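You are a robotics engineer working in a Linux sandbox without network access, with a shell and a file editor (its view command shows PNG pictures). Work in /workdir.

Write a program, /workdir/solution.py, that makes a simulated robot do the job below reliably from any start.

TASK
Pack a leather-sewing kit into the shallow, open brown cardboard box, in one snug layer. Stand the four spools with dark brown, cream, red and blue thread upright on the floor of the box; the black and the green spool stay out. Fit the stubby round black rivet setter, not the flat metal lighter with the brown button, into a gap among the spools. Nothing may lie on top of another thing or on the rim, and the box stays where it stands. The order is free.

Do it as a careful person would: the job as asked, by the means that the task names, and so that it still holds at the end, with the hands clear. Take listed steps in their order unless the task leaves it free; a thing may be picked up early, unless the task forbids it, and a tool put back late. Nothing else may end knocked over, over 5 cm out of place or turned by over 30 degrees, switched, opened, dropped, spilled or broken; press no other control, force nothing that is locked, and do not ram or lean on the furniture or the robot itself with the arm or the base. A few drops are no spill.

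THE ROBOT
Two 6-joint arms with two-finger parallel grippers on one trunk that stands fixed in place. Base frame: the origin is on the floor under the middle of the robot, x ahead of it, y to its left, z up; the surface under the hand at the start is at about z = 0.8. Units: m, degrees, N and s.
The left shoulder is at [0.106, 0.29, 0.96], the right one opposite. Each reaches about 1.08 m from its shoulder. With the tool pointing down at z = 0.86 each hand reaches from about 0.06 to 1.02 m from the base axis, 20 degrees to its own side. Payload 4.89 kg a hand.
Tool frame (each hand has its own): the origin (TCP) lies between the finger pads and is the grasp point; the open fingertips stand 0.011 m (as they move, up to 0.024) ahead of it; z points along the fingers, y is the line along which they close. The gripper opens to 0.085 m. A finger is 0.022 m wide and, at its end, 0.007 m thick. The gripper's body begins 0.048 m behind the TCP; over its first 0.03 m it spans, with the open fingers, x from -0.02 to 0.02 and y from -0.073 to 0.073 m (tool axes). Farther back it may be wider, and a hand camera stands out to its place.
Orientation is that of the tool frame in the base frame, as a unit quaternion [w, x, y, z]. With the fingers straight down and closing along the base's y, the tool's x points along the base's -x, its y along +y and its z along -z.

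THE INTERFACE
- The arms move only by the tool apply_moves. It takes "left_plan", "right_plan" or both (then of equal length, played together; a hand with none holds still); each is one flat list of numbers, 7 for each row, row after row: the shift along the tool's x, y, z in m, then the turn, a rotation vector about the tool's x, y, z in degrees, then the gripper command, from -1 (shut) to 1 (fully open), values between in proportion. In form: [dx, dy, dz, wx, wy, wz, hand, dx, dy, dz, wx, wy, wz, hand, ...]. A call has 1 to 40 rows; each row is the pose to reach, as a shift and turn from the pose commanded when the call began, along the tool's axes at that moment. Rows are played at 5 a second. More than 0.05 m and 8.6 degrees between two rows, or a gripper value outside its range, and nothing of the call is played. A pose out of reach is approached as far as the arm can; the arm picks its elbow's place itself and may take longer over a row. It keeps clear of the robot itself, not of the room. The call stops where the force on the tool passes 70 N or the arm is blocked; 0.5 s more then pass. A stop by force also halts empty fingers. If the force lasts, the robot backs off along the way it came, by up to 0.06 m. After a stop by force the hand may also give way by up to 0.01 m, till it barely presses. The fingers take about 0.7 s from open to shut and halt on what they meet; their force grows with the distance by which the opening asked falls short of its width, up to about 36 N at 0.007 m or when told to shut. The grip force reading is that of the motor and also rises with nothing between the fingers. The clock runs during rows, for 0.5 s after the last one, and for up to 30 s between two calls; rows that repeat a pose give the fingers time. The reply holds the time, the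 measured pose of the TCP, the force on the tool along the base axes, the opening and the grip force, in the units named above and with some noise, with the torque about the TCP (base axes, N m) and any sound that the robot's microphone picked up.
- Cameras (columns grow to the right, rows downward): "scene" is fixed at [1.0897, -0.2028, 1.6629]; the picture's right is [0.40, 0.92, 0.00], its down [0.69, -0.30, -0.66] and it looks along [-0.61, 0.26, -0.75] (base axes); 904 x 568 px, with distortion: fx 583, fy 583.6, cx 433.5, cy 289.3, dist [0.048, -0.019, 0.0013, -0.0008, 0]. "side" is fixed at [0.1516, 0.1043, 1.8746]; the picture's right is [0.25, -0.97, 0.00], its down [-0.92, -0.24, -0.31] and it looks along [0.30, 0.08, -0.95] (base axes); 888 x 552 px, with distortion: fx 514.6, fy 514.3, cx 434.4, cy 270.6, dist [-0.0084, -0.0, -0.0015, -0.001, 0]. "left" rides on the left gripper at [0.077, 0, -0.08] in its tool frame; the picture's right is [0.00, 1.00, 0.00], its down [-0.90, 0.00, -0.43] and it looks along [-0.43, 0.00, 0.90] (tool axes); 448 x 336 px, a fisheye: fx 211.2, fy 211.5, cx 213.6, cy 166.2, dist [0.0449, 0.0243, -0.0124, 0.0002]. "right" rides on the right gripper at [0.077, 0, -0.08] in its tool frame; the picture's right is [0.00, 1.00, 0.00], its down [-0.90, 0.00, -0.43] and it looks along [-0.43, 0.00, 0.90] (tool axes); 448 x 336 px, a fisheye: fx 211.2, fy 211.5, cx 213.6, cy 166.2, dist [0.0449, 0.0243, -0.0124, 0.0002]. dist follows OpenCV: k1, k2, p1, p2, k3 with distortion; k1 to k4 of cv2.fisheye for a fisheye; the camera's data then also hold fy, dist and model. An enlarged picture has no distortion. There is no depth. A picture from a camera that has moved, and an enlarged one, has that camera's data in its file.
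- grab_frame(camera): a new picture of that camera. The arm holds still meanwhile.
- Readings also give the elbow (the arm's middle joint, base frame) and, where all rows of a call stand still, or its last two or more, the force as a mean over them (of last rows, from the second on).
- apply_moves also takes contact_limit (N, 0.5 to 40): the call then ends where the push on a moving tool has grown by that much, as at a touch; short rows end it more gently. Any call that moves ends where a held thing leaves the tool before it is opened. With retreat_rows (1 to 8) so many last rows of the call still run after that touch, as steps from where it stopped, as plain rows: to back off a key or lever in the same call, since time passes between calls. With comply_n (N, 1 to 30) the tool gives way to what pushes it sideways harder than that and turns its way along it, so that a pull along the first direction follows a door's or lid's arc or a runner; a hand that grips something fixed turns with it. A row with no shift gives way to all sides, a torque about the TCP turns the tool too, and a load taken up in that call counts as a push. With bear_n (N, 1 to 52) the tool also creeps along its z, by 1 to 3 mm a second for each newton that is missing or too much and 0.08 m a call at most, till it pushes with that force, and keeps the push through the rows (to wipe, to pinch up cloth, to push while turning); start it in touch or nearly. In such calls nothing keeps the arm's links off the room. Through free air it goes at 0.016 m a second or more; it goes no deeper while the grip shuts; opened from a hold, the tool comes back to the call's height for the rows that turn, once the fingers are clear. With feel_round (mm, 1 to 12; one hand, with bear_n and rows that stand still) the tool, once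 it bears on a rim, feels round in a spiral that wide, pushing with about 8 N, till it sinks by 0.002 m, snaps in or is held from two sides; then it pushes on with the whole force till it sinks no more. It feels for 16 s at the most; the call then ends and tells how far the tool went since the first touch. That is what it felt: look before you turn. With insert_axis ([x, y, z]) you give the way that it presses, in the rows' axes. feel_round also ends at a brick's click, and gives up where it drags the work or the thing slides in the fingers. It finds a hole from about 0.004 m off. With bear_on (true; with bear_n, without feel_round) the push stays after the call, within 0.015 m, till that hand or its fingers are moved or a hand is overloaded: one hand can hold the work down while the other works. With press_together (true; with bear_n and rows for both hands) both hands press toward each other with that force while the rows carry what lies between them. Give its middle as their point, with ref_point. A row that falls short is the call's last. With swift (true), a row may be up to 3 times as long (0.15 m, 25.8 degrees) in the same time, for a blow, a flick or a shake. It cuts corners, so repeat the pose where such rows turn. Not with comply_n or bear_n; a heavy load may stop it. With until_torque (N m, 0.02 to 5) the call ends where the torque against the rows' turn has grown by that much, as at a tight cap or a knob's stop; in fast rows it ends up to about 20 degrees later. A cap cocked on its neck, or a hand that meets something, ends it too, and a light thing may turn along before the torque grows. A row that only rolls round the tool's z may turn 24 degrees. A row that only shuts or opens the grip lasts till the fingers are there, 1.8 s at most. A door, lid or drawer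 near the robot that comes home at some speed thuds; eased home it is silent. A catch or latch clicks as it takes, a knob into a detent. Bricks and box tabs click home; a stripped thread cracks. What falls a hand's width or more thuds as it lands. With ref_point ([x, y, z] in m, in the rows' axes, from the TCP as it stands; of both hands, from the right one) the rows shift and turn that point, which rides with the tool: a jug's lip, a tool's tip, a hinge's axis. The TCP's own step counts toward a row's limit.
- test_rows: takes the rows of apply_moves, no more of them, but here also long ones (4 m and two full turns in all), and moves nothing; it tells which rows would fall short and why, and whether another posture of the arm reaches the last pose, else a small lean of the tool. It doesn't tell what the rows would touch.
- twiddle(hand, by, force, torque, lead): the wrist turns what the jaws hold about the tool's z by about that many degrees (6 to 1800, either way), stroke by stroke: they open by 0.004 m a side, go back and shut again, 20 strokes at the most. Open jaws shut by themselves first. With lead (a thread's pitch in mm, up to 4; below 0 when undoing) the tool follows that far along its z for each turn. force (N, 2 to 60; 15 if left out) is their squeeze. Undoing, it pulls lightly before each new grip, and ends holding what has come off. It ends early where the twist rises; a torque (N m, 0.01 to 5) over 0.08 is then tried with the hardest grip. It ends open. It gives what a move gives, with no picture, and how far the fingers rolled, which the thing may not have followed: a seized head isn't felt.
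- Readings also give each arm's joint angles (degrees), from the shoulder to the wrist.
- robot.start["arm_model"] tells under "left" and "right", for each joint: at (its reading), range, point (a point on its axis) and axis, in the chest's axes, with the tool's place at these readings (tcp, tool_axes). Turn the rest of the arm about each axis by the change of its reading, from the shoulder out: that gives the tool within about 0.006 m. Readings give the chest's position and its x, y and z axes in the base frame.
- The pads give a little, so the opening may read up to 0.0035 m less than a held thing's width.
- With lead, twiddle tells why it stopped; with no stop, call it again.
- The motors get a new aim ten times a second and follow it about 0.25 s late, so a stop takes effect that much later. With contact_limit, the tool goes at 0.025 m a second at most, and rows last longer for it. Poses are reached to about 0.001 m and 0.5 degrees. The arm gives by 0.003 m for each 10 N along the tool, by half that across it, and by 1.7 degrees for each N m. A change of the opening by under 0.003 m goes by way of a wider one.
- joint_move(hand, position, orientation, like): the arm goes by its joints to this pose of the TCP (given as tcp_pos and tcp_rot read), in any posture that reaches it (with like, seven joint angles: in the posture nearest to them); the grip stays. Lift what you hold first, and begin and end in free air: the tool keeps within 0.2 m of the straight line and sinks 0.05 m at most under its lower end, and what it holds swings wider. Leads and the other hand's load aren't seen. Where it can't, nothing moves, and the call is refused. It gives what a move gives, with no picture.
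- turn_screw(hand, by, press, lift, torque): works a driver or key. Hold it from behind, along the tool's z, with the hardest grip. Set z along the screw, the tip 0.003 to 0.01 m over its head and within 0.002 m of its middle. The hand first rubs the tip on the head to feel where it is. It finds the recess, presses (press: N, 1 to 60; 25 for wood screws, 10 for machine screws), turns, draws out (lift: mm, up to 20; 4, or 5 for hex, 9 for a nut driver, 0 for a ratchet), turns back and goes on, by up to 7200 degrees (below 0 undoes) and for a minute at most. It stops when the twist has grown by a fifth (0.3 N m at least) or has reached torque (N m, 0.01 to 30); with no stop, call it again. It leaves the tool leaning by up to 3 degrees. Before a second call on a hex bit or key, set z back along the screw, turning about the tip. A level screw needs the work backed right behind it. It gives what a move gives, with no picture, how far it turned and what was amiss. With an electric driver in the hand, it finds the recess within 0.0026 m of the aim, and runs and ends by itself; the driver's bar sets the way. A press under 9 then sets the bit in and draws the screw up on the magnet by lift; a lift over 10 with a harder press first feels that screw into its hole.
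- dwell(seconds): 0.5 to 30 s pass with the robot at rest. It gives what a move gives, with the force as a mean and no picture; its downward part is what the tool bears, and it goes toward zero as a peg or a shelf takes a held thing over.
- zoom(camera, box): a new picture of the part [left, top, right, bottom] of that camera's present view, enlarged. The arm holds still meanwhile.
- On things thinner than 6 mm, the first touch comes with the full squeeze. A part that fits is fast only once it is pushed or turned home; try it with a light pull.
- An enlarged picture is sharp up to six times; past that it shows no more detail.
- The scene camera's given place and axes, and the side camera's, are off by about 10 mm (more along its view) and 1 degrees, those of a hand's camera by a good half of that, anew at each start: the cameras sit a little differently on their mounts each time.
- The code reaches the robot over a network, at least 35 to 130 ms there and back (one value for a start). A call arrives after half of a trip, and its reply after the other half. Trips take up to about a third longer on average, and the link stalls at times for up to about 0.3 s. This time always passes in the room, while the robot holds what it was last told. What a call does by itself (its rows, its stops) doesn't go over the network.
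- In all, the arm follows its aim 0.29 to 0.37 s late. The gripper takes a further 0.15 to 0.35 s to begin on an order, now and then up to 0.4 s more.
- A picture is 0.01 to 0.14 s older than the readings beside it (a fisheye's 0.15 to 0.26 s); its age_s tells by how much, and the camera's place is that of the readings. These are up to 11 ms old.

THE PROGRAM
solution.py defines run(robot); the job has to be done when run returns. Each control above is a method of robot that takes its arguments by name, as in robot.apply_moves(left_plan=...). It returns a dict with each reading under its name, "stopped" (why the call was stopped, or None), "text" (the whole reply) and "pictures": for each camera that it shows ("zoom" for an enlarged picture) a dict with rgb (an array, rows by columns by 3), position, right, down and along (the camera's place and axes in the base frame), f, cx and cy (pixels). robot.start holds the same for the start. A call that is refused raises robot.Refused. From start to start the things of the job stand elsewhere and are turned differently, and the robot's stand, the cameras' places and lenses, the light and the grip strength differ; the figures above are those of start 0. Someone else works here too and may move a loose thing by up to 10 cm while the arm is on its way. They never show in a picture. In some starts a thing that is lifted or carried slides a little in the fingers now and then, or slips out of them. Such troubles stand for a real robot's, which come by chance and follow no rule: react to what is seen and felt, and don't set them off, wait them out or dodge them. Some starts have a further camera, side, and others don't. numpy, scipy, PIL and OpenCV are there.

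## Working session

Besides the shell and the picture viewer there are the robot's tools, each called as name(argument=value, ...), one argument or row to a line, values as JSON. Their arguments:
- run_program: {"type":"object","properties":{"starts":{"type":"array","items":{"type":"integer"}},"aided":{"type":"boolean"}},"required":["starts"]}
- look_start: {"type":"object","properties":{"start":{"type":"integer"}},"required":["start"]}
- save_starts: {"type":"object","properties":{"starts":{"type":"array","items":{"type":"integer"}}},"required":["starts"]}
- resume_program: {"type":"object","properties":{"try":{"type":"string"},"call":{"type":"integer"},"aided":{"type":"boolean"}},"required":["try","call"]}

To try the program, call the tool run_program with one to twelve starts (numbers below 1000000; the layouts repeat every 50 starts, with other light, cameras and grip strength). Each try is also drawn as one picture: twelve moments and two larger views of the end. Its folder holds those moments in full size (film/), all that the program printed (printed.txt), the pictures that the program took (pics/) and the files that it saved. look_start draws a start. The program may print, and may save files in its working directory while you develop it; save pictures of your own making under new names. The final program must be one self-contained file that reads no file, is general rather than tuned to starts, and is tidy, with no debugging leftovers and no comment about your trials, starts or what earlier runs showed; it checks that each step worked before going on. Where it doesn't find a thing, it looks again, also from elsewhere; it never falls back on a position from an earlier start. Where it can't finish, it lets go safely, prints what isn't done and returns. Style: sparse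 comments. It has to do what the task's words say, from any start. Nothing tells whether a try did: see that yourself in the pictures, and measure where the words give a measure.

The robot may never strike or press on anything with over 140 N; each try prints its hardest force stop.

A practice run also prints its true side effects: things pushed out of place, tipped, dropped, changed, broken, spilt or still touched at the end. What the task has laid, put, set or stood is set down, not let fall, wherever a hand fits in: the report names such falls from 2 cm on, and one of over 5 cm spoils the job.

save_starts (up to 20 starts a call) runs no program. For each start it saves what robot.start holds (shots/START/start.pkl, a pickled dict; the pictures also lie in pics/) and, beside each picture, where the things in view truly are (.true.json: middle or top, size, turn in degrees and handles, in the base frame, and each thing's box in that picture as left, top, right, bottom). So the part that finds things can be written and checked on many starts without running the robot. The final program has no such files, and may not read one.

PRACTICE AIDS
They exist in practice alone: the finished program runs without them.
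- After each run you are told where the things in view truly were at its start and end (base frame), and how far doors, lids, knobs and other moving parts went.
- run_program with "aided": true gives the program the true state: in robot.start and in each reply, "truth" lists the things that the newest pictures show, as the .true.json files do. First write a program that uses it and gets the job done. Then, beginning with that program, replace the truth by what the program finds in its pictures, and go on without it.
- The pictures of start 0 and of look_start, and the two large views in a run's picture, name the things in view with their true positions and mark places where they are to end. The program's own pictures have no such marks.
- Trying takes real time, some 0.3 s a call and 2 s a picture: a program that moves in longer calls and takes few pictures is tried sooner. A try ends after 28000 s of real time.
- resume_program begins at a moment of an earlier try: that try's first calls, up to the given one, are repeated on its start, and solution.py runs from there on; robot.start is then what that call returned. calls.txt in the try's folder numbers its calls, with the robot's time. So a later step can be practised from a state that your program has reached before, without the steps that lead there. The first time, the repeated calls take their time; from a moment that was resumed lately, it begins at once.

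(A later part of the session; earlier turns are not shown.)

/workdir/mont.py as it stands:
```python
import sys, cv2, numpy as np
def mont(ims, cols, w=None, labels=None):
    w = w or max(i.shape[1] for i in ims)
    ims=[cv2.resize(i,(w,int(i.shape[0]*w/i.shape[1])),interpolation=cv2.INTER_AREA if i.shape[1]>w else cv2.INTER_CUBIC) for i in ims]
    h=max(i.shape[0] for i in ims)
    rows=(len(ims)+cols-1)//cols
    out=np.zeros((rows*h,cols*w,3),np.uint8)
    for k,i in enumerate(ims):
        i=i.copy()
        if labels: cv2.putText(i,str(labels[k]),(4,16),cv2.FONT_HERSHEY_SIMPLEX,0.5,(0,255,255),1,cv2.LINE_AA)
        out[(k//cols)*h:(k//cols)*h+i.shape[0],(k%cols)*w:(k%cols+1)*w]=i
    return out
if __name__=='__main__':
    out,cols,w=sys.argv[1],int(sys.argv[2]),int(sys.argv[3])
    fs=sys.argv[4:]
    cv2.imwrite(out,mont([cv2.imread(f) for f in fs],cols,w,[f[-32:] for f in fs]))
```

run_program(
  starts=[1,2,3,4,6,7],
  aided=true,
)

```text
start 1: the program ran to its end; ended at 255 s after 165 calls; force stops 0; side effects: none; picture: runs/008_start1/film.png
truly, at the start (base frame, m): thread spool middle [0.432, 0.253, 0.823], turned 95.0 degrees; gift box top [0.562, 0.117, 0.804], turned 165.0 degrees; thread spool middle [0.372, 0.016, 0.823], turned -171.0 degrees; thread spool middle [0.357, -0.276, 0.823], turned -108.0 degrees; thread spool middle [0.526, -0.394, 0.823], turned 101.0 degrees; rivet setter middle [0.855, 0.087, 0.81], turned -85.0 degrees; clamp knob middle [0.76, 0.253, 0.88], turned to 0.0 degrees (shut -660.0, open 1800.0); moving jaw middle [0.809, 0.272, 0.935], slid to 0.0 (shut -0.006, open 0.015); gift box middle [0.562, 0.117, 0.82], turned 165.0 degrees; unstitched key pouch middle [0.905, 0.297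, 1.06], turned -87.0 degrees; sanding block middle [0.655, -0.22, 0.815], turned -85.0 degrees; edge slicker middle [0.688, -0.37, 0.812], turned -8.0 degrees; leather coaster middle [0.775, -0.3, 0.802], turned -30.0 degrees; wool dauber middle [0.687, -0.093, 0.807], turned 112.0 degrees; waxed thread middle [0.947, 0.307, 0.928]; harness needle middle [0.914, 0.226, 0.83], turned 2.0 degrees
truly, at the end (base frame, m): thread spool middle [0.519, 0.09, 0.827], turned 95.0 degrees; gift box top [0.562, 0.116, 0.804], turned 165.0 degrees; thread spool middle [0.539, 0.162, 0.827], turned -172.0 degrees; thread spool middle [0.587, 0.071, 0.827], turned -109.0 degrees; thread spool middle [0.605, 0.143, 0.827], turned 100.0 degrees; rivet setter middle [0.56, 0.117, 0.814], turned -105.0 degrees; gift box middle [0.562, 0.116, 0.82], turned 165.0 degrees; wool dauber middle [0.702, -0.044, 0.807], turned 120.0 degrees; wool dauber middle [0.687, -0.093, 0.807], turned 112.0 degrees; clamp knob middle [0.76, 0.253, 0.88], turned to 0.0 degrees (shut -660.0, open 1800.0); sanding block middle [0.655, -0.22, 0.815], turned -85.0 degrees; moving jaw middle [0.809, 0.272, 0.935], slid to 0.0 (shut -0.006, open 0.015); mini lighter middle [0.869, 0.072, 0.806], turned -75.0 degrees; leather panel middle [0.825, -0.13, 0.801], turned -98.0 degrees; lighter button middle [0.884, 0.083, 0.806], slid to -0.0 (shut 0.0, open 0.003); hard felt block middle [0.68, -0.54, 0.809], turned -70.0 degrees
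truly, parts that move: clamp knob turns from -660 (shut) to 1800 (open) degrees: 0 at the start, 0 to 0 on the way, 0 at the end; moving jaw slides from -6 (shut) to 15 (open) mm: 0 at the start, 0 to 0 on the way, 0 at the end; lighter button slides from 0 (shut) to 3 (open) mm: -0 at the start, -0 to -0 on the way, -0 at the end
 (array([-0.,  0., 16.]), [0.545, 0.107, 0.828], 0) []
   dz 0.003182380952380992
regrip 94.3 gap 0.0383 32.5 (array([-0.,  0., 38.]), [0.545, 0.107, 0.827], 0) []
down2 100.0 gap 0.0383 32.2 (array([-0.,  1., 38.]), [0.519, 0.09, 0.827], 0) []
placed [1. 0.] 0 [0.562, 0.117, 0.82] 165.0
grip 116.6 gap 0.0383 32.2 (array([-1., -0., 17.]), [0.372, 0.017, 0.824], 0) []
lift 118.2 gap 0.0383 32.8 (array([-0.,  0., 18.]), [0.372, 0.016, 0.899], 0) []
over 121.6 gap 0.0383 33.2 (array([-0., -0., 17.]), [0.553, 0.134, 0.899], 0) []
down 125.9 gap 0.0383 32.7 (array([-1.,  0., 18.]), [0.552, 0.135, 0.827], 0) []
   dz 0.003982380952380904
regrip 130.9 gap 0.038 32.2 (array([ 0., -1., 37.]), [0.552, 0.134, 0.828], 0) []
down2 135.7 gap 0.038 32.0 (array([-0.,  1., 37.]), [0.538, 0.163, 0.828], 0) []
placed [ 0. -0.] 0 [0.562, 0.116, 0.82] 165.0
grip 153.8 gap 0.0409 33.6 (array([-1.,  0., 18.]), [0.357, -0.276, 0.824], 0) []
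lift 155.4 gap 0.0409 32.5 (array([-1.,  0., 18.]), [0.357, -0.275, 0.898], 0) []
over 160.2 gap 0.0409 32.7 (array([-0.,  0., 18.]), [0.573, 0.099, 0.899], 0) []
down 164.3 gap 0.0409 32.4 (array([-0.,  0., 18.]), [0.573, 0.099, 0.828], 0) []
   dz 0.004282380952380982
regrip 170.0 gap 0.0407 32.8 (array([-1.,  0., 37.]), [0.573, 0.099, 0.828], 0) []
down2 175.8 gap 0.0407 32.6 (array([-0., -1., 37.]), [0.587, 0.071, 0.828], 0) []
placed [1. 0.] 0 [0.562, 0.116, 0.82] 165.0
grip 192.3 gap 0.0384 33.8 (array([-1.,  0., 17.]), [0.526, -0.394, 0.824], 0) []
lift 193.9 gap 0.0384 32.8 (array([-1.,  0., 18.]), [0.527, -0.396, 0.899], 0) []
over 199.3 gap 0.0384 32.8 (array([-1.,  0., 18.]), [0.58, 0.125, 0.899], 0) []
down 203.4 gap 0.0384 32.6 (array([-0.,  0., 17.]), [0.58, 0.126, 0.828], 0) []
   dz 0.003982380952380904
regrip 209.4 gap 0.0387 33.1 (array([-1., -0., 37.]), [0.579, 0.125, 0.828], 1) []
down2 215.1 gap 0.0387 32.7 (array([-0.,  0., 37.]), [0.606, 0.143, 0.828], 1) []
placed [-1. -0.] 0 [0.562, 0.116, 0.82] 165.0
sgrip 237.1 gap 0.0445 32.9 (array([ 1., -1., 22.]), [0.855, 0.087, 0.81], 90) []
slift 239.9 gap 0.0445 32.8 (array([ 1.,  0., 22.]), [0.855, 0.09, 0.883], 90) []
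smid 242.0 gap 0.0445 32.1 (array([ 1., -0., 22.]), [0.65, 0.086, 0.888], 99) []
sover 244.6 gap 0.0445 32.5 (array([ 1.,  0., 22.]), [0.562, 0.116, 0.887], 98) []
sdown 249.6 gap 0.0445 32.2 (array([ 1., -1., 22.]), [0.561, 0.117, 0.814], 98) []
[0.5614, 0.1157, 0.8357]
       {'name': 'rivet setter', 'centre': [0.56, 0.117, 0.814], 'yaw': -105.0, 'tilt': 90}

start 2: the program ran to its end; ended at 230 s after 163 calls; force stops 0; side effects: spool tipped; rivet setter is still touched; picture: runs/008_start2/film.png
truly, at the start (base frame, m): thread spool middle [0.579, 0.244, 0.823], turned -150.0 degrees; gift box top [0.541, 0.043, 0.804], turned -80.0 degrees; thread spool middle [0.444, -0.077, 0.823], turned 77.0 degrees; thread spool middle [0.377, -0.437, 0.823], turned -46.0 degrees; thread spool middle [0.358, -0.351, 0.823], turned 21.0 degrees; rivet setter middle [0.855, 0.087, 0.81], turned -85.0 degrees; gift box middle [0.541, 0.043, 0.82], turned -80.0 degrees; sanding block middle [0.655, -0.22, 0.815], turned -85.0 degrees; clamp knob middle [0.76, 0.253, 0.88], turned to 0.0 degrees (shut -660.0, open 1800.0); wool dauber middle [0.702, -0.044, 0.807], turned 120.0 degrees; edge slicker middle [0.688, -0.37, 0.812], turned -8.0 degrees; moving jaw middle [0.809, 0.272, 0.935], slid to 0.0 (shut -0.006, open 0.015); wool dauber middle [0.687, -0.093, 0.807], turned 112.0 degrees; leather coaster middle [0.775, -0.3, 0.802], turned -30.0 degrees; unstitched key pouch middle [0.905, 0.297, 1.06], turned -87.0 degrees; mini lighter middle [0.869, 0.072, 0.806], turned -75.0 degrees
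truly, at the end (base frame, m): thread spool middle [0.579, 0.015, 0.827], turned -146.0 degrees; gift box top [0.537, 0.042, 0.804], turned -78.0 degrees; thread spool middle [0.506, -0.004, 0.827], turned 79.0 degrees; thread spool middle [0.561, 0.07, 0.827], turned -42.0 degrees; thread spool middle [0.508, 0.036, 0.831], turned 55.0 degrees; rivet setter middle [0.54, 0.033, 0.883], turned -166.0 degrees; gift box middle [0.537, 0.042, 0.82], turned -78.0 degrees; wool dauber middle [0.702, -0.044, 0.807], turned 120.0 degrees; wool dauber middle [0.687, -0.093, 0.807], turned 112.0 degrees; sanding block middle [0.655, -0.22, 0.815], turned -85.0 degrees; clamp knob middle [0.76, 0.253, 0.88], turned to 0.0 degrees (shut -660.0, open 1800.0); leather panel middle [0.825, -0.13, 0.801], turned -98.0 degrees; mini lighter middle [0.876, 0.071, 0.806], turned -84.0 degrees; moving jaw middle [0.809, 0.272, 0.935], slid to 0.0 (shut -0.006, open 0.015); lighter button middle [0.892, 0.08, 0.806], slid to -0.0 (shut 0.0, open 0.003); hard felt block middle [0.68, -0.54, 0.809], turned -70.0 degrees
truly, parts that move: clamp knob turns from -660 (shut) to 1800 (open) degrees: 0 at the start, 0 to 0 on the way, 0 at the end; moving jaw slides from -6 (shut) to 15 (open) mm: 0 at the start, 0 to 0 on the way, 0 at the end; lighter button slides from 0 (shut) to 3 (open) mm: -0 at the start, -0 to -0 on the way, -0 at the end
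]), [0.557, 0.033, 0.827], 0) []
   dz 0.018082380952380905
regrip 88.0 gap 0.0378 33.4 (array([-1., -0., 38.]), [0.558, 0.032, 0.827], 0) []
down2 93.5 gap 0.0378 34.0 (array([-0.,  1., 37.]), [0.584, 0.015, 0.828], 1) []
placed [-0. -0.] 0 [0.542, 0.042, 0.82] -80.0
grip 111.7 gap 0.0383 33.4 (array([-2.,  0., 18.]), [0.445, -0.076, 0.823], 0) []
lift 113.2 gap 0.0383 33.6 (array([-2.,  0., 17.]), [0.446, -0.078, 0.898], 0) []
over 115.8 gap 0.0383 33.7 (array([-2., -0., 21.]), [0.532, 0.024, 0.896], 1) []
down 119.8 gap 0.0383 33.2 (array([-1.,  0., 21.]), [0.532, 0.025, 0.828], 1) []
   dz 0.007382380952380974
regrip 125.6 gap 0.038 33.6 (array([-1.,  0., 37.]), [0.532, 0.026, 0.828], 0) []
down2 130.9 gap 0.038 33.0 (array([-0.,  0., 37.]), [0.511, 0.001, 0.828], 0) []
placed [ 1. -0.] 0 [0.543, 0.043, 0.82] -80.0
grip 145.8 gap 0.0401 33.4 (array([ 2., -0., 16.]), [0.378, -0.436, 0.824], 0) []
lift 147.2 gap 0.0401 34.2 (array([ 2.,  0., 16.]), [0.377, -0.433, 0.9], 0) []
over 152.4 gap 0.0401 33.5 (array([ 2., -0., 16.]), [0.554, 0.06, 0.9], 1) []
down 156.5 gap 0.0401 33.6 (array([ 2., -0., 16.]), [0.555, 0.062, 0.828], 0) []
   dz 0.002382380952380969
regrip 162.7 gap 0.0402 33.7 (array([ 0.,  0., 38.]), [0.554, 0.06, 0.828], 0) []
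down2 166.3 gap 0.0402 33.5 (array([ 1.,  0., 39.]), [0.561, 0.071, 0.827], 0) []
placed [-13. -14.] 0 [0.543, 0.044, 0.82] -80.0
SPOOL MOVED [ 0.358 -0.351  0.823] [ 0.401 -0.43   0.823] 0
grip 184.8 gap 0.0399 33.6 (array([ 1.,  1., 17.]), [0.401, -0.43, 0.824], 0) []
lift 186.3 gap 0.0399 33.5 (array([ 1.,  0., 16.]), [0.399, -0.429, 0.9], 0) []
over 191.4 gap 0.0399 33.5 (array([ 1.,  0., 17.]), [0.526, 0.055, 0.899], 0) []
down 193.6 gap 0.0399 33.8 (array([ 1.,  1., 17.]), [0.528, 0.054, 0.875], 1) []
   dz 0.0503823809523809
regrip 198.6 gap 0.0001 24.1 (array([26.,  2., 38.]), [0.511, 0.036, 0.832], 62) []
down2 201.8 gap 0.0001 27.8 (array([27.,  4., 38.]), [0.508, 0.036, 0.831], 64) []
placed [  8. -36.] 64 [0.537, 0.042, 0.82] -78.0
sgrip 222.1 gap 0.0238 33.6 (array([ 1.,  9., 28.]), [0.865, 0.088, 0.81], 98) []
slift 224.3 gap 0.0238 34.0 (array([ 1.,  9., 29.]), [0.865, 0.089, 0.874], 98) []
smid 226.3 gap 0.0238 33.9 (array([ 1.,  9., 29.]), [0.656, 0.091, 0.879], 105) []
sover 230.1 gap 0.0238 33.7 (array([ 0.,  9., 29.]), [0.54, 0.033, 0.883], 105) []
LOST setter {'name': 'rivet setter', 'centre': [0.54, 0.033, 0.883], 'size': [0.02, 0.02, 0.044], 'yaw': -166.0, 'tilt': 105, 'foot_top_z': [0.866, 0.9]}

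start 3: the program ran to its end; ended at 247 s after 177 calls; force stops 0; side effects: none; picture: runs/008_start3/film.png
truly, at the start (base frame, m): thread spool middle [0.444, 0.217, 0.823], turned 106.0 degrees; gift box top [0.377, -0.067, 0.804], turned -109.0 degrees; thread spool middle [0.398, 0.29, 0.823], turned 126.0 degrees; thread spool middle [0.325, -0.209, 0.823], turned 107.0 degrees; thread spool middle [0.344, -0.357, 0.823], turned 81.0 degrees; rivet setter middle [0.805, 0.087, 0.81], turned -85.0 degrees; sanding block middle [0.605, -0.22, 0.815], turned -85.0 degrees; edge slicker middle [0.638, -0.37, 0.812], turned -8.0 degrees; leather coaster middle [0.725, -0.3, 0.802], turned -30.0 degrees; moving jaw middle [0.759, 0.272, 0.935], slid to 0.0 (shut -0.006, open 0.015); clamp knob middle [0.71, 0.253, 0.88], turned to 0.0 degrees (shut -660.0, open 1800.0); leather coaster middle [0.835, -0.26, 0.802], turned -90.0 degrees; leather panel middle [0.775, -0.13, 0.801], turned -98.0 degrees; leather coaster middle [0.82, -0.37, 0.802], turned -60.0 degrees; unstitched key pouch middle [0.855, 0.297, 1.06], turned -87.0 degrees; wool dauber middle [0.637, -0.093, 0.807], turned 112.0 degrees
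truly, at the end (base frame, m): thread spool middle [0.399, -0.113, 0.827], turned 103.0 degrees; gift box top [0.378, -0.068, 0.804], turned -109.0 degrees; thread spool middle [0.332, -0.09, 0.827], turned 126.0 degrees; thread spool middle [0.423, -0.049, 0.827], turned 108.0 degrees; thread spool middle [0.355, -0.023, 0.827], turned 82.0 degrees; rivet setter middle [0.38, -0.071, 0.814], turned -19.0 degrees; gift box middle [0.378, -0.068, 0.82], turned -109.0 degrees; wool dauber middle [0.637, -0.093, 0.807], turned 112.0 degrees; wool dauber middle [0.652, -0.044, 0.807], turned 120.0 degrees; sanding block middle [0.605, -0.22, 0.815], turned -85.0 degrees; edge slicker middle [0.638, -0.37, 0.812], turned -8.0 degrees; hard felt block middle [0.63, -0.54, 0.809], turned -70.0 degrees; leather panel middle [0.775, -0.13, 0.801], turned -98.0 degrees; leather coaster middle [0.725, -0.3, 0.802], turned -30.0 degrees; edge burnisher plug middle [0.755, -0.597, 0.9], turned 180.0 degrees; mini lighter middle [0.819, 0.072, 0.806], turned -75.0 degrees
truly, parts that move: moving jaw slides from -6 (shut) to 15 (open) mm: 0 at the start, 0 to 0 on the way, 0 at the end; clamp knob turns from -660 (shut) to 1800 (open) degrees: 0 at the start, 0 to 0 on the way, 0 at the end; lighter button slides from 0 (shut) to 3 (open) mm: -0 at the start, -0 to -0 on the way, -0 at the end
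85, -0.086, 0.828], 0) []
down2 95.6 gap 0.0403 22.8 (array([ 1.,  0., 37.]), [0.399, -0.113, 0.828], 0) []
placed [-2. -1.] 0 [0.377, -0.068, 0.82] -109.0
grip 110.9 gap 0.0402 22.4 (array([-2.,  0., 19.]), [0.399, 0.29, 0.824], 0) []
lift 112.4 gap 0.0402 22.8 (array([-2.,  0., 19.]), [0.397, 0.286, 0.899], 0) []
over 116.5 gap 0.0402 23.4 (array([-2., -0., 19.]), [0.36, -0.079, 0.898], 0) []
down 120.5 gap 0.0402 23.1 (array([-2.,  0., 19.]), [0.361, -0.079, 0.828], 0) []
   dz 0.005382380952380972
regrip 125.2 gap 0.0406 22.5 (array([-3.,  0., 37.]), [0.361, -0.08, 0.828], 0) []
down2 130.4 gap 0.0406 23.0 (array([-3., -0., 38.]), [0.331, -0.092, 0.827], 0) []
placed [ 1. -3.] 0 [0.376, -0.068, 0.82] -108.0
SPOOL MOVED [ 0.325 -0.209  0.823] [ 0.321 -0.267  0.823] 0
SPOOL MOVED [ 0.321 -0.267  0.823] [ 0.319 -0.294  0.823] 0
grip 154.2 gap 0.0407 22.9 (array([-1., -0., 16.]), [0.319, -0.294, 0.824], 0) []
lift 155.7 gap 0.0407 23.1 (array([-1., -0., 17.]), [0.319, -0.295, 0.9], 0) []
over 159.0 gap 0.0407 22.4 (array([-1.,  0., 16.]), [0.394, -0.06, 0.9], 1) []
down 163.2 gap 0.0407 23.2 (array([-0.,  1., 16.]), [0.394, -0.06, 0.828], 0) []
   dz 0.002982380952380903
regrip 168.6 gap 0.0402 22.9 (array([-1., -0., 37.]), [0.394, -0.06, 0.828], 0) []
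down2 173.9 gap 0.0402 22.9 (array([-1., -0., 38.]), [0.423, -0.049, 0.827], 0) []
placed [ 0. -2.] 0 [0.378, -0.068, 0.82] -109.0
grip 188.2 gap 0.0402 22.8 (array([-1., -1., 18.]), [0.344, -0.357, 0.824], 0) []
lift 189.6 gap 0.0402 23.2 (array([-2., -1., 19.]), [0.345, -0.358, 0.898], 0) []
over 193.5 gap 0.0402 23.1 (array([-1., -0., 19.]), [0.37, -0.049, 0.897], 1) []
down 197.4 gap 0.0402 23.0 (array([-1.,  0., 18.]), [0.371, -0.049, 0.828], 0) []
   dz 0.004682380952380938
regrip 202.9 gap 0.0402 22.7 (array([-1., -0., 36.]), [0.371, -0.05, 0.828], 0) []
down2 208.4 gap 0.0402 23.2 (array([-1.,  1., 36.]), [0.355, -0.022, 0.828], 0) []
placed [1. 1.] 0 [0.378, -0.068, 0.82] -109.0
sgrip 229.2 gap 0.0442 22.4 (array([-1., -0., 21.]), [0.804, 0.087, 0.81], 90) []
slift 231.5 gap 0.0442 22.3 (array([-1., -0., 21.]), [0.806, 0.086, 0.885], 90) []
smid 233.4 gap 0.0442 22.7 (array([-1., -0., 21.]), [0.651, 0.088, 0.889], 98) []
sover 237.2 gap 0.0442 23.3 (array([-2.,  0., 21.]), [0.379, -0.069, 0.888], 98) []
sdown 241.9 gap 0.0442 22.0 (array([-1., -0., 20.]), [0.38, -0.07, 0.814], 97) []
[0.3792, -0.0692, 0.8345]
       {'name': 'rivet setter', 'centre': [0.38, -0.071, 0.814], 'yaw': -19.0, 'tilt': 90}

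start 4: the program ran to its end; ended at 254 s after 167 calls; force stops 0; side effects: none; picture: runs/008_start4/film.png
truly, at the start (base frame, m): thread spool middle [0.443, 0.357, 0.823], turned 75.0 degrees; gift box top [0.451, -0.154, 0.804], turned -81.0 degrees; thread spool middle [0.516, 0.099, 0.823], turned 0.0 degrees; thread spool middle [0.448, -0.27, 0.823], turned 112.0 degrees; thread spool middle [0.494, -0.546, 0.823], turned -75.0 degrees; rivet setter middle [0.805, 0.137, 0.81], turned -85.0 degrees; edge burnisher plug middle [0.755, -0.547, 0.9], turned 180.0 degrees; edge slicker middle [0.638, -0.32, 0.812], turned -8.0 degrees; hard felt block middle [0.63, -0.49, 0.809], turned -70.0 degrees; clamp knob middle [0.71, 0.303, 0.88], turned to 0.0 degrees (shut -660.0, open 1800.0); wool dauber middle [0.652, 0.006, 0.807], turned 120.0 degrees; moving jaw middle [0.759, 0.322, 0.935], slid to 0.0 (shut -0.006, open 0.015); wool dauber middle [0.637, -0.043, 0.807], turned 112.0 degrees; leather coaster middle [0.725, -0.25, 0.802], turned -30.0 degrees; wax tin lid middle [0.83, -0.44, 0.818], turned -90.0 degrees; wax tin middle [0.83, -0.44, 0.81], turned -90.0 degrees
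truly, at the end (base frame, m): thread spool middle [0.495, -0.182, 0.827], turned 75.0 degrees; gift box top [0.451, -0.154, 0.804], turned -81.0 degrees; thread spool middle [0.42, -0.195, 0.827], turned -1.0 degrees; thread spool middle [0.485, -0.116, 0.827], turned 113.0 degrees; thread spool middle [0.408, -0.125, 0.827], turned -75.0 degrees; rivet setter middle [0.452, -0.151, 0.814], turned -171.0 degrees; gift box middle [0.451, -0.154, 0.82], turned -81.0 degrees; sanding block middle [0.605, -0.17, 0.815], turned -85.0 degrees; wool dauber middle [0.637, -0.043, 0.807], turned 112.0 degrees; wool dauber middle [0.652, 0.006, 0.807], turned 120.0 degrees; edge slicker middle [0.638, -0.32, 0.812], turned -8.0 degrees; hard felt block middle [0.63, -0.49, 0.809], turned -70.0 degrees; edge burnisher plug middle [0.755, -0.547, 0.9], turned 180.0 degrees; leather coaster middle [0.725, -0.25, 0.802], turned -30.0 degrees; leather panel middle [0.775, -0.08, 0.801], turned -98.0 degrees
truly, parts that move: clamp knob turns from -660 (shut) to 1800 (open) degrees: 0 at the start, 0 to 0 on the way, 0 at the end; moving jaw slides from -6 (shut) to 15 (open) mm: 0 at the start, 0 to 0 on the way, 0 at the end; lighter button slides from 0 (shut) to 3 (open) mm: -0 at the start, -0 to -0 on the way, -0 at the end
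.467, -0.165, 0.828], 0) []
   dz 0.003882380952380915
regrip 95.0 gap 0.0379 39.6 (array([-1., -0., 37.]), [0.467, -0.165, 0.827], 0) []
down2 100.7 gap 0.0379 39.7 (array([-2., -0., 37.]), [0.495, -0.181, 0.827], 0) []
placed [1. 1.] 0 [0.451, -0.154, 0.82] -81.0
grip 116.8 gap 0.0404 39.6 (array([-1., -1., 17.]), [0.516, 0.099, 0.824], 0) []
lift 118.4 gap 0.0404 39.3 (array([-1., -0., 17.]), [0.517, 0.098, 0.899], 0) []
over 122.1 gap 0.0404 39.7 (array([-1., -0., 17.]), [0.441, -0.171, 0.899], 0) []
down 126.1 gap 0.0404 39.3 (array([-1., -0., 17.]), [0.44, -0.17, 0.828], 0) []
   dz 0.003782380952380926
regrip 131.6 gap 0.0402 39.3 (array([ 0., -1., 37.]), [0.439, -0.171, 0.828], 0) []
down2 137.4 gap 0.0402 40.1 (array([-0., -0., 38.]), [0.42, -0.195, 0.827], 0) []
placed [ 1. -1.] 0 [0.451, -0.155, 0.82] -81.0
grip 156.6 gap 0.0396 39.2 (array([-1.,  0., 17.]), [0.449, -0.269, 0.824], 0) []
lift 158.2 gap 0.0396 39.3 (array([-1.,  0., 18.]), [0.449, -0.271, 0.898], 0) []
over 160.9 gap 0.0396 39.4 (array([-1.,  1., 18.]), [0.465, -0.139, 0.899], 1) []
down 165.1 gap 0.0396 39.3 (array([-1.,  0., 17.]), [0.464, -0.14, 0.828], 0) []
   dz 0.003982380952380904
regrip 170.8 gap 0.0399 39.4 (array([-2., -0., 37.]), [0.464, -0.14, 0.828], 0) []
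down2 176.4 gap 0.0399 38.8 (array([-3.,  0., 37.]), [0.485, -0.116, 0.828], 0) []
placed [ 2. -1.] 0 [0.451, -0.154, 0.82] -81.0
grip 192.3 gap 0.0405 39.1 (array([-1., -1., 18.]), [0.495, -0.547, 0.824], 0) []
lift 193.8 gap 0.0405 39.1 (array([-1.,  0., 19.]), [0.495, -0.545, 0.895], 0) []
over 198.4 gap 0.0405 39.2 (array([-1., -0., 19.]), [0.436, -0.142, 0.898], 1) []
down 202.5 gap 0.0405 39.4 (array([-1.,  0., 18.]), [0.435, -0.142, 0.828], 0) []
   dz 0.004882380952380916
regrip 208.6 gap 0.0409 39.7 (array([-0., -0., 39.]), [0.436, -0.142, 0.827], 0) []
down2 214.3 gap 0.0409 39.2 (array([ 0.,  0., 38.]), [0.408, -0.125, 0.828], 0) []
placed [-0.  0.] 0 [0.451, -0.154, 0.82] -81.0
sgrip 234.6 gap 0.0445 39.0 (array([ 0., -0., 22.]), [0.805, 0.137, 0.81], 91) []
slift 237.1 gap 0.0445 39.7 (array([ 0., -1., 22.]), [0.805, 0.138, 0.884], 91) []
smid 239.1 gap 0.0445 38.9 (array([ 0., -1., 22.]), [0.651, 0.138, 0.888], 99) []
sover 243.2 gap 0.0445 39.5 (array([ 1., -1., 22.]), [0.452, -0.153, 0.888], 99) []
sdown 248.3 gap 0.0445 39.4 (array([ 0., -1., 22.]), [0.452, -0.153, 0.814], 99) []
[0.4519, -0.1535, 0.8358]
       {'name': 'rivet setter', 'centre': [0.452, -0.151, 0.814], 'yaw': -171.0, 'tilt': 90}

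start 6: the program ran to its end; ended at 235 s after 165 calls; force stops 0; side effects: none; picture: runs/008_start6/film.png
truly, at the start (base frame, m): thread spool middle [0.377, 0.288, 0.823], turned 19.0 degrees; gift box top [0.475, -0.011, 0.804], turned 154.0 degrees; thread spool middle [0.559, 0.193, 0.823], turned 139.0 degrees; thread spool middle [0.379, -0.136, 0.823], turned 79.0 degrees; thread spool middle [0.421, -0.431, 0.823], turned -118.0 degrees; rivet setter middle [0.855, 0.087, 0.81], turned -85.0 degrees; moving jaw middle [0.809, 0.273, 0.935], slid to 0.0 (shut -0.006, open 0.015); clamp knob middle [0.76, 0.253, 0.88], turned to 0.0 degrees (shut -660.0, open 1800.0); unstitched key pouch middle [0.905, 0.297, 1.06], turned -87.0 degrees; harness needle middle [0.953, 0.282, 1.079], turned -82.0 degrees; waxed thread middle [0.947, 0.307, 0.928]; sanding block middle [0.655, -0.22, 0.815], turned -85.0 degrees; wool dauber middle [0.687, -0.093, 0.807], turned 112.0 degrees; gift box middle [0.475, -0.011, 0.82], turned 154.0 degrees; wool dauber middle [0.702, -0.044, 0.807], turned 120.0 degrees; granite slab middle [0.919, 0.331, 0.815], turned -89.0 degrees
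truly, at the end (base frame, m): thread spool middle [0.426, -0.029, 0.827], turned 19.0 degrees; gift box top [0.474, -0.011, 0.804], turned 154.0 degrees; thread spool middle [0.46, 0.038, 0.827], turned 138.0 degrees; thread spool middle [0.487, -0.061, 0.827], turned 80.0 degrees; thread spool middle [0.522, 0.009, 0.827], turned -119.0 degrees; rivet setter middle [0.472, -0.011, 0.814], turned -116.0 degrees; gift box middle [0.474, -0.011, 0.82], turned 154.0 degrees; wool dauber middle [0.687, -0.093, 0.807], turned 112.0 degrees; wool dauber middle [0.702, -0.044, 0.807], turned 120.0 degrees; sanding block middle [0.655, -0.22, 0.815], turned -85.0 degrees; hard felt block middle [0.68, -0.54, 0.809], turned -70.0 degrees; edge slicker middle [0.688, -0.37, 0.812], turned -8.0 degrees; leather panel middle [0.825, -0.13, 0.801], turned -98.0 degrees; edge burnisher plug middle [0.805, -0.597, 0.9], turned -180.0 degrees; leather coaster middle [0.775, -0.3, 0.802], turned -30.0 degrees
truly, parts that move: moving jaw slides from -6 (shut) to 15 (open) mm: 0 at the start, 0 to 0 on the way, 0 at the end; clamp knob turns from -660 (shut) to 1800 (open) degrees: 0 at the start, 0 to 0 on the way, 0 at the end; lighter button slides from 0 (shut) to 3 (open) mm: -0 at the start, -0 to -0 on the way, -0 at the end
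18.]), [0.456, -0.016, 0.828], 0) []
   dz 0.004982380952380905
regrip 91.0 gap 0.0409 33.5 (array([-0., -0., 38.]), [0.455, -0.017, 0.827], 0) []
down2 96.3 gap 0.0409 33.9 (array([ 0.,  0., 38.]), [0.426, -0.029, 0.827], 0) []
placed [-1.  0.] 0 [0.474, -0.011, 0.82] 154.0
grip 111.0 gap 0.0392 33.5 (array([ 1., -1., 16.]), [0.559, 0.193, 0.824], 0) []
lift 112.4 gap 0.0392 33.4 (array([ 1.,  0., 15.]), [0.558, 0.192, 0.901], 0) []
over 115.3 gap 0.0392 33.4 (array([ 1., -0., 16.]), [0.467, 0.007, 0.9], 0) []
down 119.3 gap 0.0392 34.0 (array([ 1.,  0., 16.]), [0.468, 0.008, 0.827], 0) []
   dz 0.002082380952381002
regrip 123.8 gap 0.0391 33.4 (array([-1., -0., 37.]), [0.468, 0.008, 0.828], 0) []
down2 128.5 gap 0.0391 34.3 (array([-0., -0., 38.]), [0.46, 0.038, 0.827], 0) []
placed [ 1. -0.] 0 [0.474, -0.011, 0.82] 154.0
grip 145.9 gap 0.0395 33.4 (array([ 2.,  0., 17.]), [0.379, -0.136, 0.824], 0) []
lift 147.3 gap 0.0395 33.6 (array([ 3.,  1., 17.]), [0.377, -0.136, 0.899], 0) []
over 149.8 gap 0.0395 33.3 (array([ 2., -0., 17.]), [0.478, -0.031, 0.899], 0) []
down 153.9 gap 0.0395 33.6 (array([ 3.,  0., 18.]), [0.478, -0.031, 0.827], 0) []
   dz 0.003482380952380959
regrip 159.1 gap 0.0397 33.8 (array([ 2.,  0., 37.]), [0.478, -0.03, 0.828], 0) []
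down2 164.4 gap 0.0397 34.2 (array([ 3.,  1., 38.]), [0.486, -0.061, 0.827], 0) []
placed [-3. -1.] 0 [0.474, -0.011, 0.82] 154.0
grip 179.0 gap 0.0407 34.0 (array([ 0.,  0., 18.]), [0.421, -0.431, 0.824], 0) []
lift 180.4 gap 0.0407 33.8 (array([ 0.,  0., 18.]), [0.421, -0.43, 0.897], 1) []
over 184.9 gap 0.0407 33.9 (array([ 0.,  0., 18.]), [0.493, -0.005, 0.898], 0) []
down 188.8 gap 0.0407 34.0 (array([ 0.,  0., 18.]), [0.492, -0.003, 0.828], 0) []
   dz 0.004582380952380949
regrip 194.0 gap 0.041 33.5 (array([ 2.,  0., 38.]), [0.493, -0.003, 0.827], 0) []
down2 198.5 gap 0.041 33.7 (array([ 2., -0., 38.]), [0.522, 0.009, 0.827], 0) []
placed [0. 2.] 0 [0.474, -0.011, 0.82] 154.0
sgrip 217.6 gap 0.0445 34.0 (array([-1., -0., 21.]), [0.855, 0.087, 0.81], 91) []
slift 219.9 gap 0.0445 33.7 (array([-0., -0., 22.]), [0.855, 0.086, 0.884], 90) []
smid 222.0 gap 0.0445 33.6 (array([-1.,  0., 21.]), [0.649, 0.087, 0.889], 98) []
sover 225.0 gap 0.0445 33.5 (array([-1., -1., 22.]), [0.474, -0.011, 0.887], 98) []
sdown 229.8 gap 0.0445 33.7 (array([ 0.,  0., 21.]), [0.474, -0.011, 0.814], 98) []
[0.4737, -0.011, 0.8352]
       {'name': 'rivet setter', 'centre': [0.472, -0.011, 0.814], 'yaw': -116.0, 'tilt': 90}

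start 7: the program ran to its end; ended at 264 s after 180 calls; force stops 0; side effects: none; picture: runs/008_start7/film.png
truly, at the start (base frame, m): thread spool middle [0.514, 0.119, 0.823], turned 125.0 degrees; gift box top [0.43, -0.067, 0.804], turned -97.0 degrees; thread spool middle [0.498, 0.281, 0.823], turned 10.0 degrees; thread spool middle [0.471, -0.333, 0.823], turned 156.0 degrees; thread spool middle [0.616, -0.319, 0.823], turned -29.0 degrees; rivet setter middle [0.905, 0.087, 0.81], turned -85.0 degrees; clamp knob middle [0.81, 0.253, 0.88], turned to 0.0 degrees (shut -660.0, open 1800.0); moving jaw middle [0.859, 0.272, 0.935], slid to 0.0 (shut -0.006, open 0.015); edge slicker middle [0.738, -0.37, 0.812], turned -8.0 degrees; sanding block middle [0.705, -0.22, 0.815], turned -85.0 degrees; wool dauber middle [0.752, -0.044, 0.807], turned 120.0 degrees; wool dauber middle [0.737, -0.093, 0.807], turned 112.0 degrees; unstitched key pouch middle [0.955, 0.297, 1.06], turned -87.0 degrees; hard felt block middle [0.73, -0.54, 0.809], turned -70.0 degrees; gift box middle [0.43, -0.067, 0.82], turned -97.0 degrees; leather coaster middle [0.825, -0.3, 0.802], turned -30.0 degrees
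truly, at the end (base frame, m): thread spool middle [0.464, -0.107, 0.827], turned 128.0 degrees; gift box top [0.431, -0.066, 0.804], turned -98.0 degrees; thread spool middle [0.389, -0.097, 0.827], turned 11.0 degrees; thread spool middle [0.473, -0.039, 0.827], turned 155.0 degrees; thread spool middle [0.396, -0.028, 0.827], turned -30.0 degrees; rivet setter middle [0.432, -0.068, 0.814], turned -6.0 degrees; gift box middle [0.431, -0.066, 0.82], turned -98.0 degrees; wool dauber middle [0.737, -0.093, 0.807], turned 112.0 degrees; wool dauber middle [0.752, -0.044, 0.807], turned 120.0 degrees; sanding block middle [0.705, -0.22, 0.815], turned -85.0 degrees; edge slicker middle [0.738, -0.37, 0.812], turned -8.0 degrees; leather panel middle [0.875, -0.13, 0.801], turned -98.0 degrees; hard felt block middle [0.73, -0.54, 0.809], turned -70.0 degrees; leather coaster middle [0.825, -0.3, 0.802], turned -30.0 degrees
truly, parts that move: clamp knob turns from -660 (shut) to 1800 (open) degrees: 0 at the start, 0 to 0 on the way, 0 at the end; moving jaw slides from -6 (shut) to 15 (open) mm: 0 at the start, 0 to 0 on the way, 0 at the end; lighter button slides from 0 (shut) to 3 (open) mm: -0 at the start, -0 to -0 on the way, -0 at the end
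.]), [0.443, -0.083, 0.827], 0) []
   dz 0.004282380952380982
regrip 105.1 gap 0.041 32.4 (array([ 1.,  0., 36.]), [0.442, -0.083, 0.828], 0) []
down2 110.9 gap 0.041 32.8 (array([ 0.,  0., 37.]), [0.463, -0.107, 0.828], 0) []
placed [ 0. -1.] 0 [0.43, -0.067, 0.82] -97.0
grip 126.4 gap 0.039 32.1 (array([-0., -1., 18.]), [0.497, 0.28, 0.824], 0) []
lift 127.9 gap 0.039 32.2 (array([-0., -1., 18.]), [0.497, 0.281, 0.899], 0) []
over 132.4 gap 0.039 32.3 (array([-0.,  1., 18.]), [0.414, -0.079, 0.898], 0) []
down 136.4 gap 0.039 32.1 (array([-0.,  0., 18.]), [0.414, -0.08, 0.828], 0) []
   dz 0.004282380952380982
regrip 141.9 gap 0.0391 32.4 (array([ 0.,  0., 38.]), [0.414, -0.08, 0.827], 0) []
down2 147.7 gap 0.0389 32.5 (array([ 0.,  1., 38.]), [0.388, -0.097, 0.827], 0) []
placed [-1.  0.] 0 [0.43, -0.067, 0.82] -97.0
grip 166.2 gap 0.0395 33.0 (array([-1.,  1., 18.]), [0.471, -0.333, 0.824], 0) []
lift 167.7 gap 0.0395 33.3 (array([-1., -1., 18.]), [0.471, -0.335, 0.897], 0) []
over 171.4 gap 0.0395 32.3 (array([-1., -0., 18.]), [0.447, -0.056, 0.898], 0) []
down 175.4 gap 0.0395 32.3 (array([-2.,  0., 18.]), [0.446, -0.058, 0.828], 0) []
   dz 0.00448238095238096
regrip 180.6 gap 0.0388 32.4 (array([-3., -0., 36.]), [0.448, -0.057, 0.828], 0) []
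down2 186.6 gap 0.0388 32.8 (array([-3., -0., 36.]), [0.473, -0.039, 0.828], 0) []
placed [ 2. -2.] 0 [0.431, -0.066, 0.82] -98.0
grip 202.3 gap 0.0381 32.7 (array([ 2.,  0., 17.]), [0.616, -0.319, 0.824], 0) []
lift 203.8 gap 0.0381 32.4 (array([ 2.,  0., 18.]), [0.615, -0.321, 0.898], 0) []
over 207.9 gap 0.0381 32.2 (array([ 3.,  0., 17.]), [0.417, -0.052, 0.899], 0) []
down 212.0 gap 0.0381 32.6 (array([ 2.,  0., 17.]), [0.417, -0.052, 0.828], 0) []
   dz 0.003482380952380959
regrip 217.5 gap 0.0382 32.4 (array([ 2., -0., 38.]), [0.417, -0.052, 0.827], 0) []
down2 223.0 gap 0.0382 32.6 (array([ 3., -0., 38.]), [0.396, -0.029, 0.827], 0) []
placed [-2. -1.] 0 [0.431, -0.066, 0.82] -98.0
sgrip 243.8 gap 0.0443 32.4 (array([-0.,  0., 21.]), [0.906, 0.087, 0.81], 90) []
slift 246.3 gap 0.0443 32.9 (array([-0., -1., 21.]), [0.904, 0.086, 0.885], 90) []
smid 248.8 gap 0.0443 32.6 (array([-0., -0., 22.]), [0.65, 0.086, 0.887], 98) []
sover 252.6 gap 0.0443 32.3 (array([-0.,  0., 22.]), [0.431, -0.066, 0.889], 98) []
sdown 257.9 gap 0.0443 32.4 (array([-0., -0., 21.]), [0.432, -0.067, 0.814], 98) []
[0.4317, -0.0666, 0.8349]
       {'name': 'rivet setter', 'centre': [0.432, -0.068, 0.814], 'yaw': -6.0, 'tilt': 90}
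```

```bash
cd /workdir; head -8 runs/008_start2/printed.txt | cut -c1-150; grep -h MOVED runs/008_*/printed.txt | cut -c1-120; python3 mont.py v/a.png 4 448 $(ls runs/008_start2/pics/*.png | tail -20 | head -16 )
```

```text
4 spools
grip 75.6 gap 0.0385 34.1 (array([-0.,  0., 20.]), [0.578, 0.244, 0.824], 0) []
lift 77.1 gap 0.0385 33.7 (array([-1.,  0., 21.]), [0.579, 0.246, 0.893], 0) []
over 80.2 gap 0.0385 34.4 (array([-1.,  0., 26.]), [0.559, 0.033, 0.89], 0) []
down 83.7 gap 0.0385 33.7 (array([-1., -0., 32.]), [0.557, 0.033, 0.827], 0) []
   dz 0.018082380952380905
regrip 88.0 gap 0.0378 33.4 (array([-1., -0., 38.]), [0.558, 0.032, 0.827], 0) []
down2 93.5 gap 0.0378 34.0 (array([-0.,  1., 37.]), [0.584, 0.015, 0.828], 1) []
SPOOL MOVED [ 0.358 -0.351  0.823] [ 0.401 -0.43   0.823] 0
SPOOL MOVED [ 0.325 -0.209  0.823] [ 0.321 -0.267  0.823] 0
SPOOL MOVED [ 0.321 -0.267  0.823] [ 0.319 -0.294  0.823] 0
SPOOL MOVED [0.514 0.119 0.823] [0.536 0.067 0.823] 0
```

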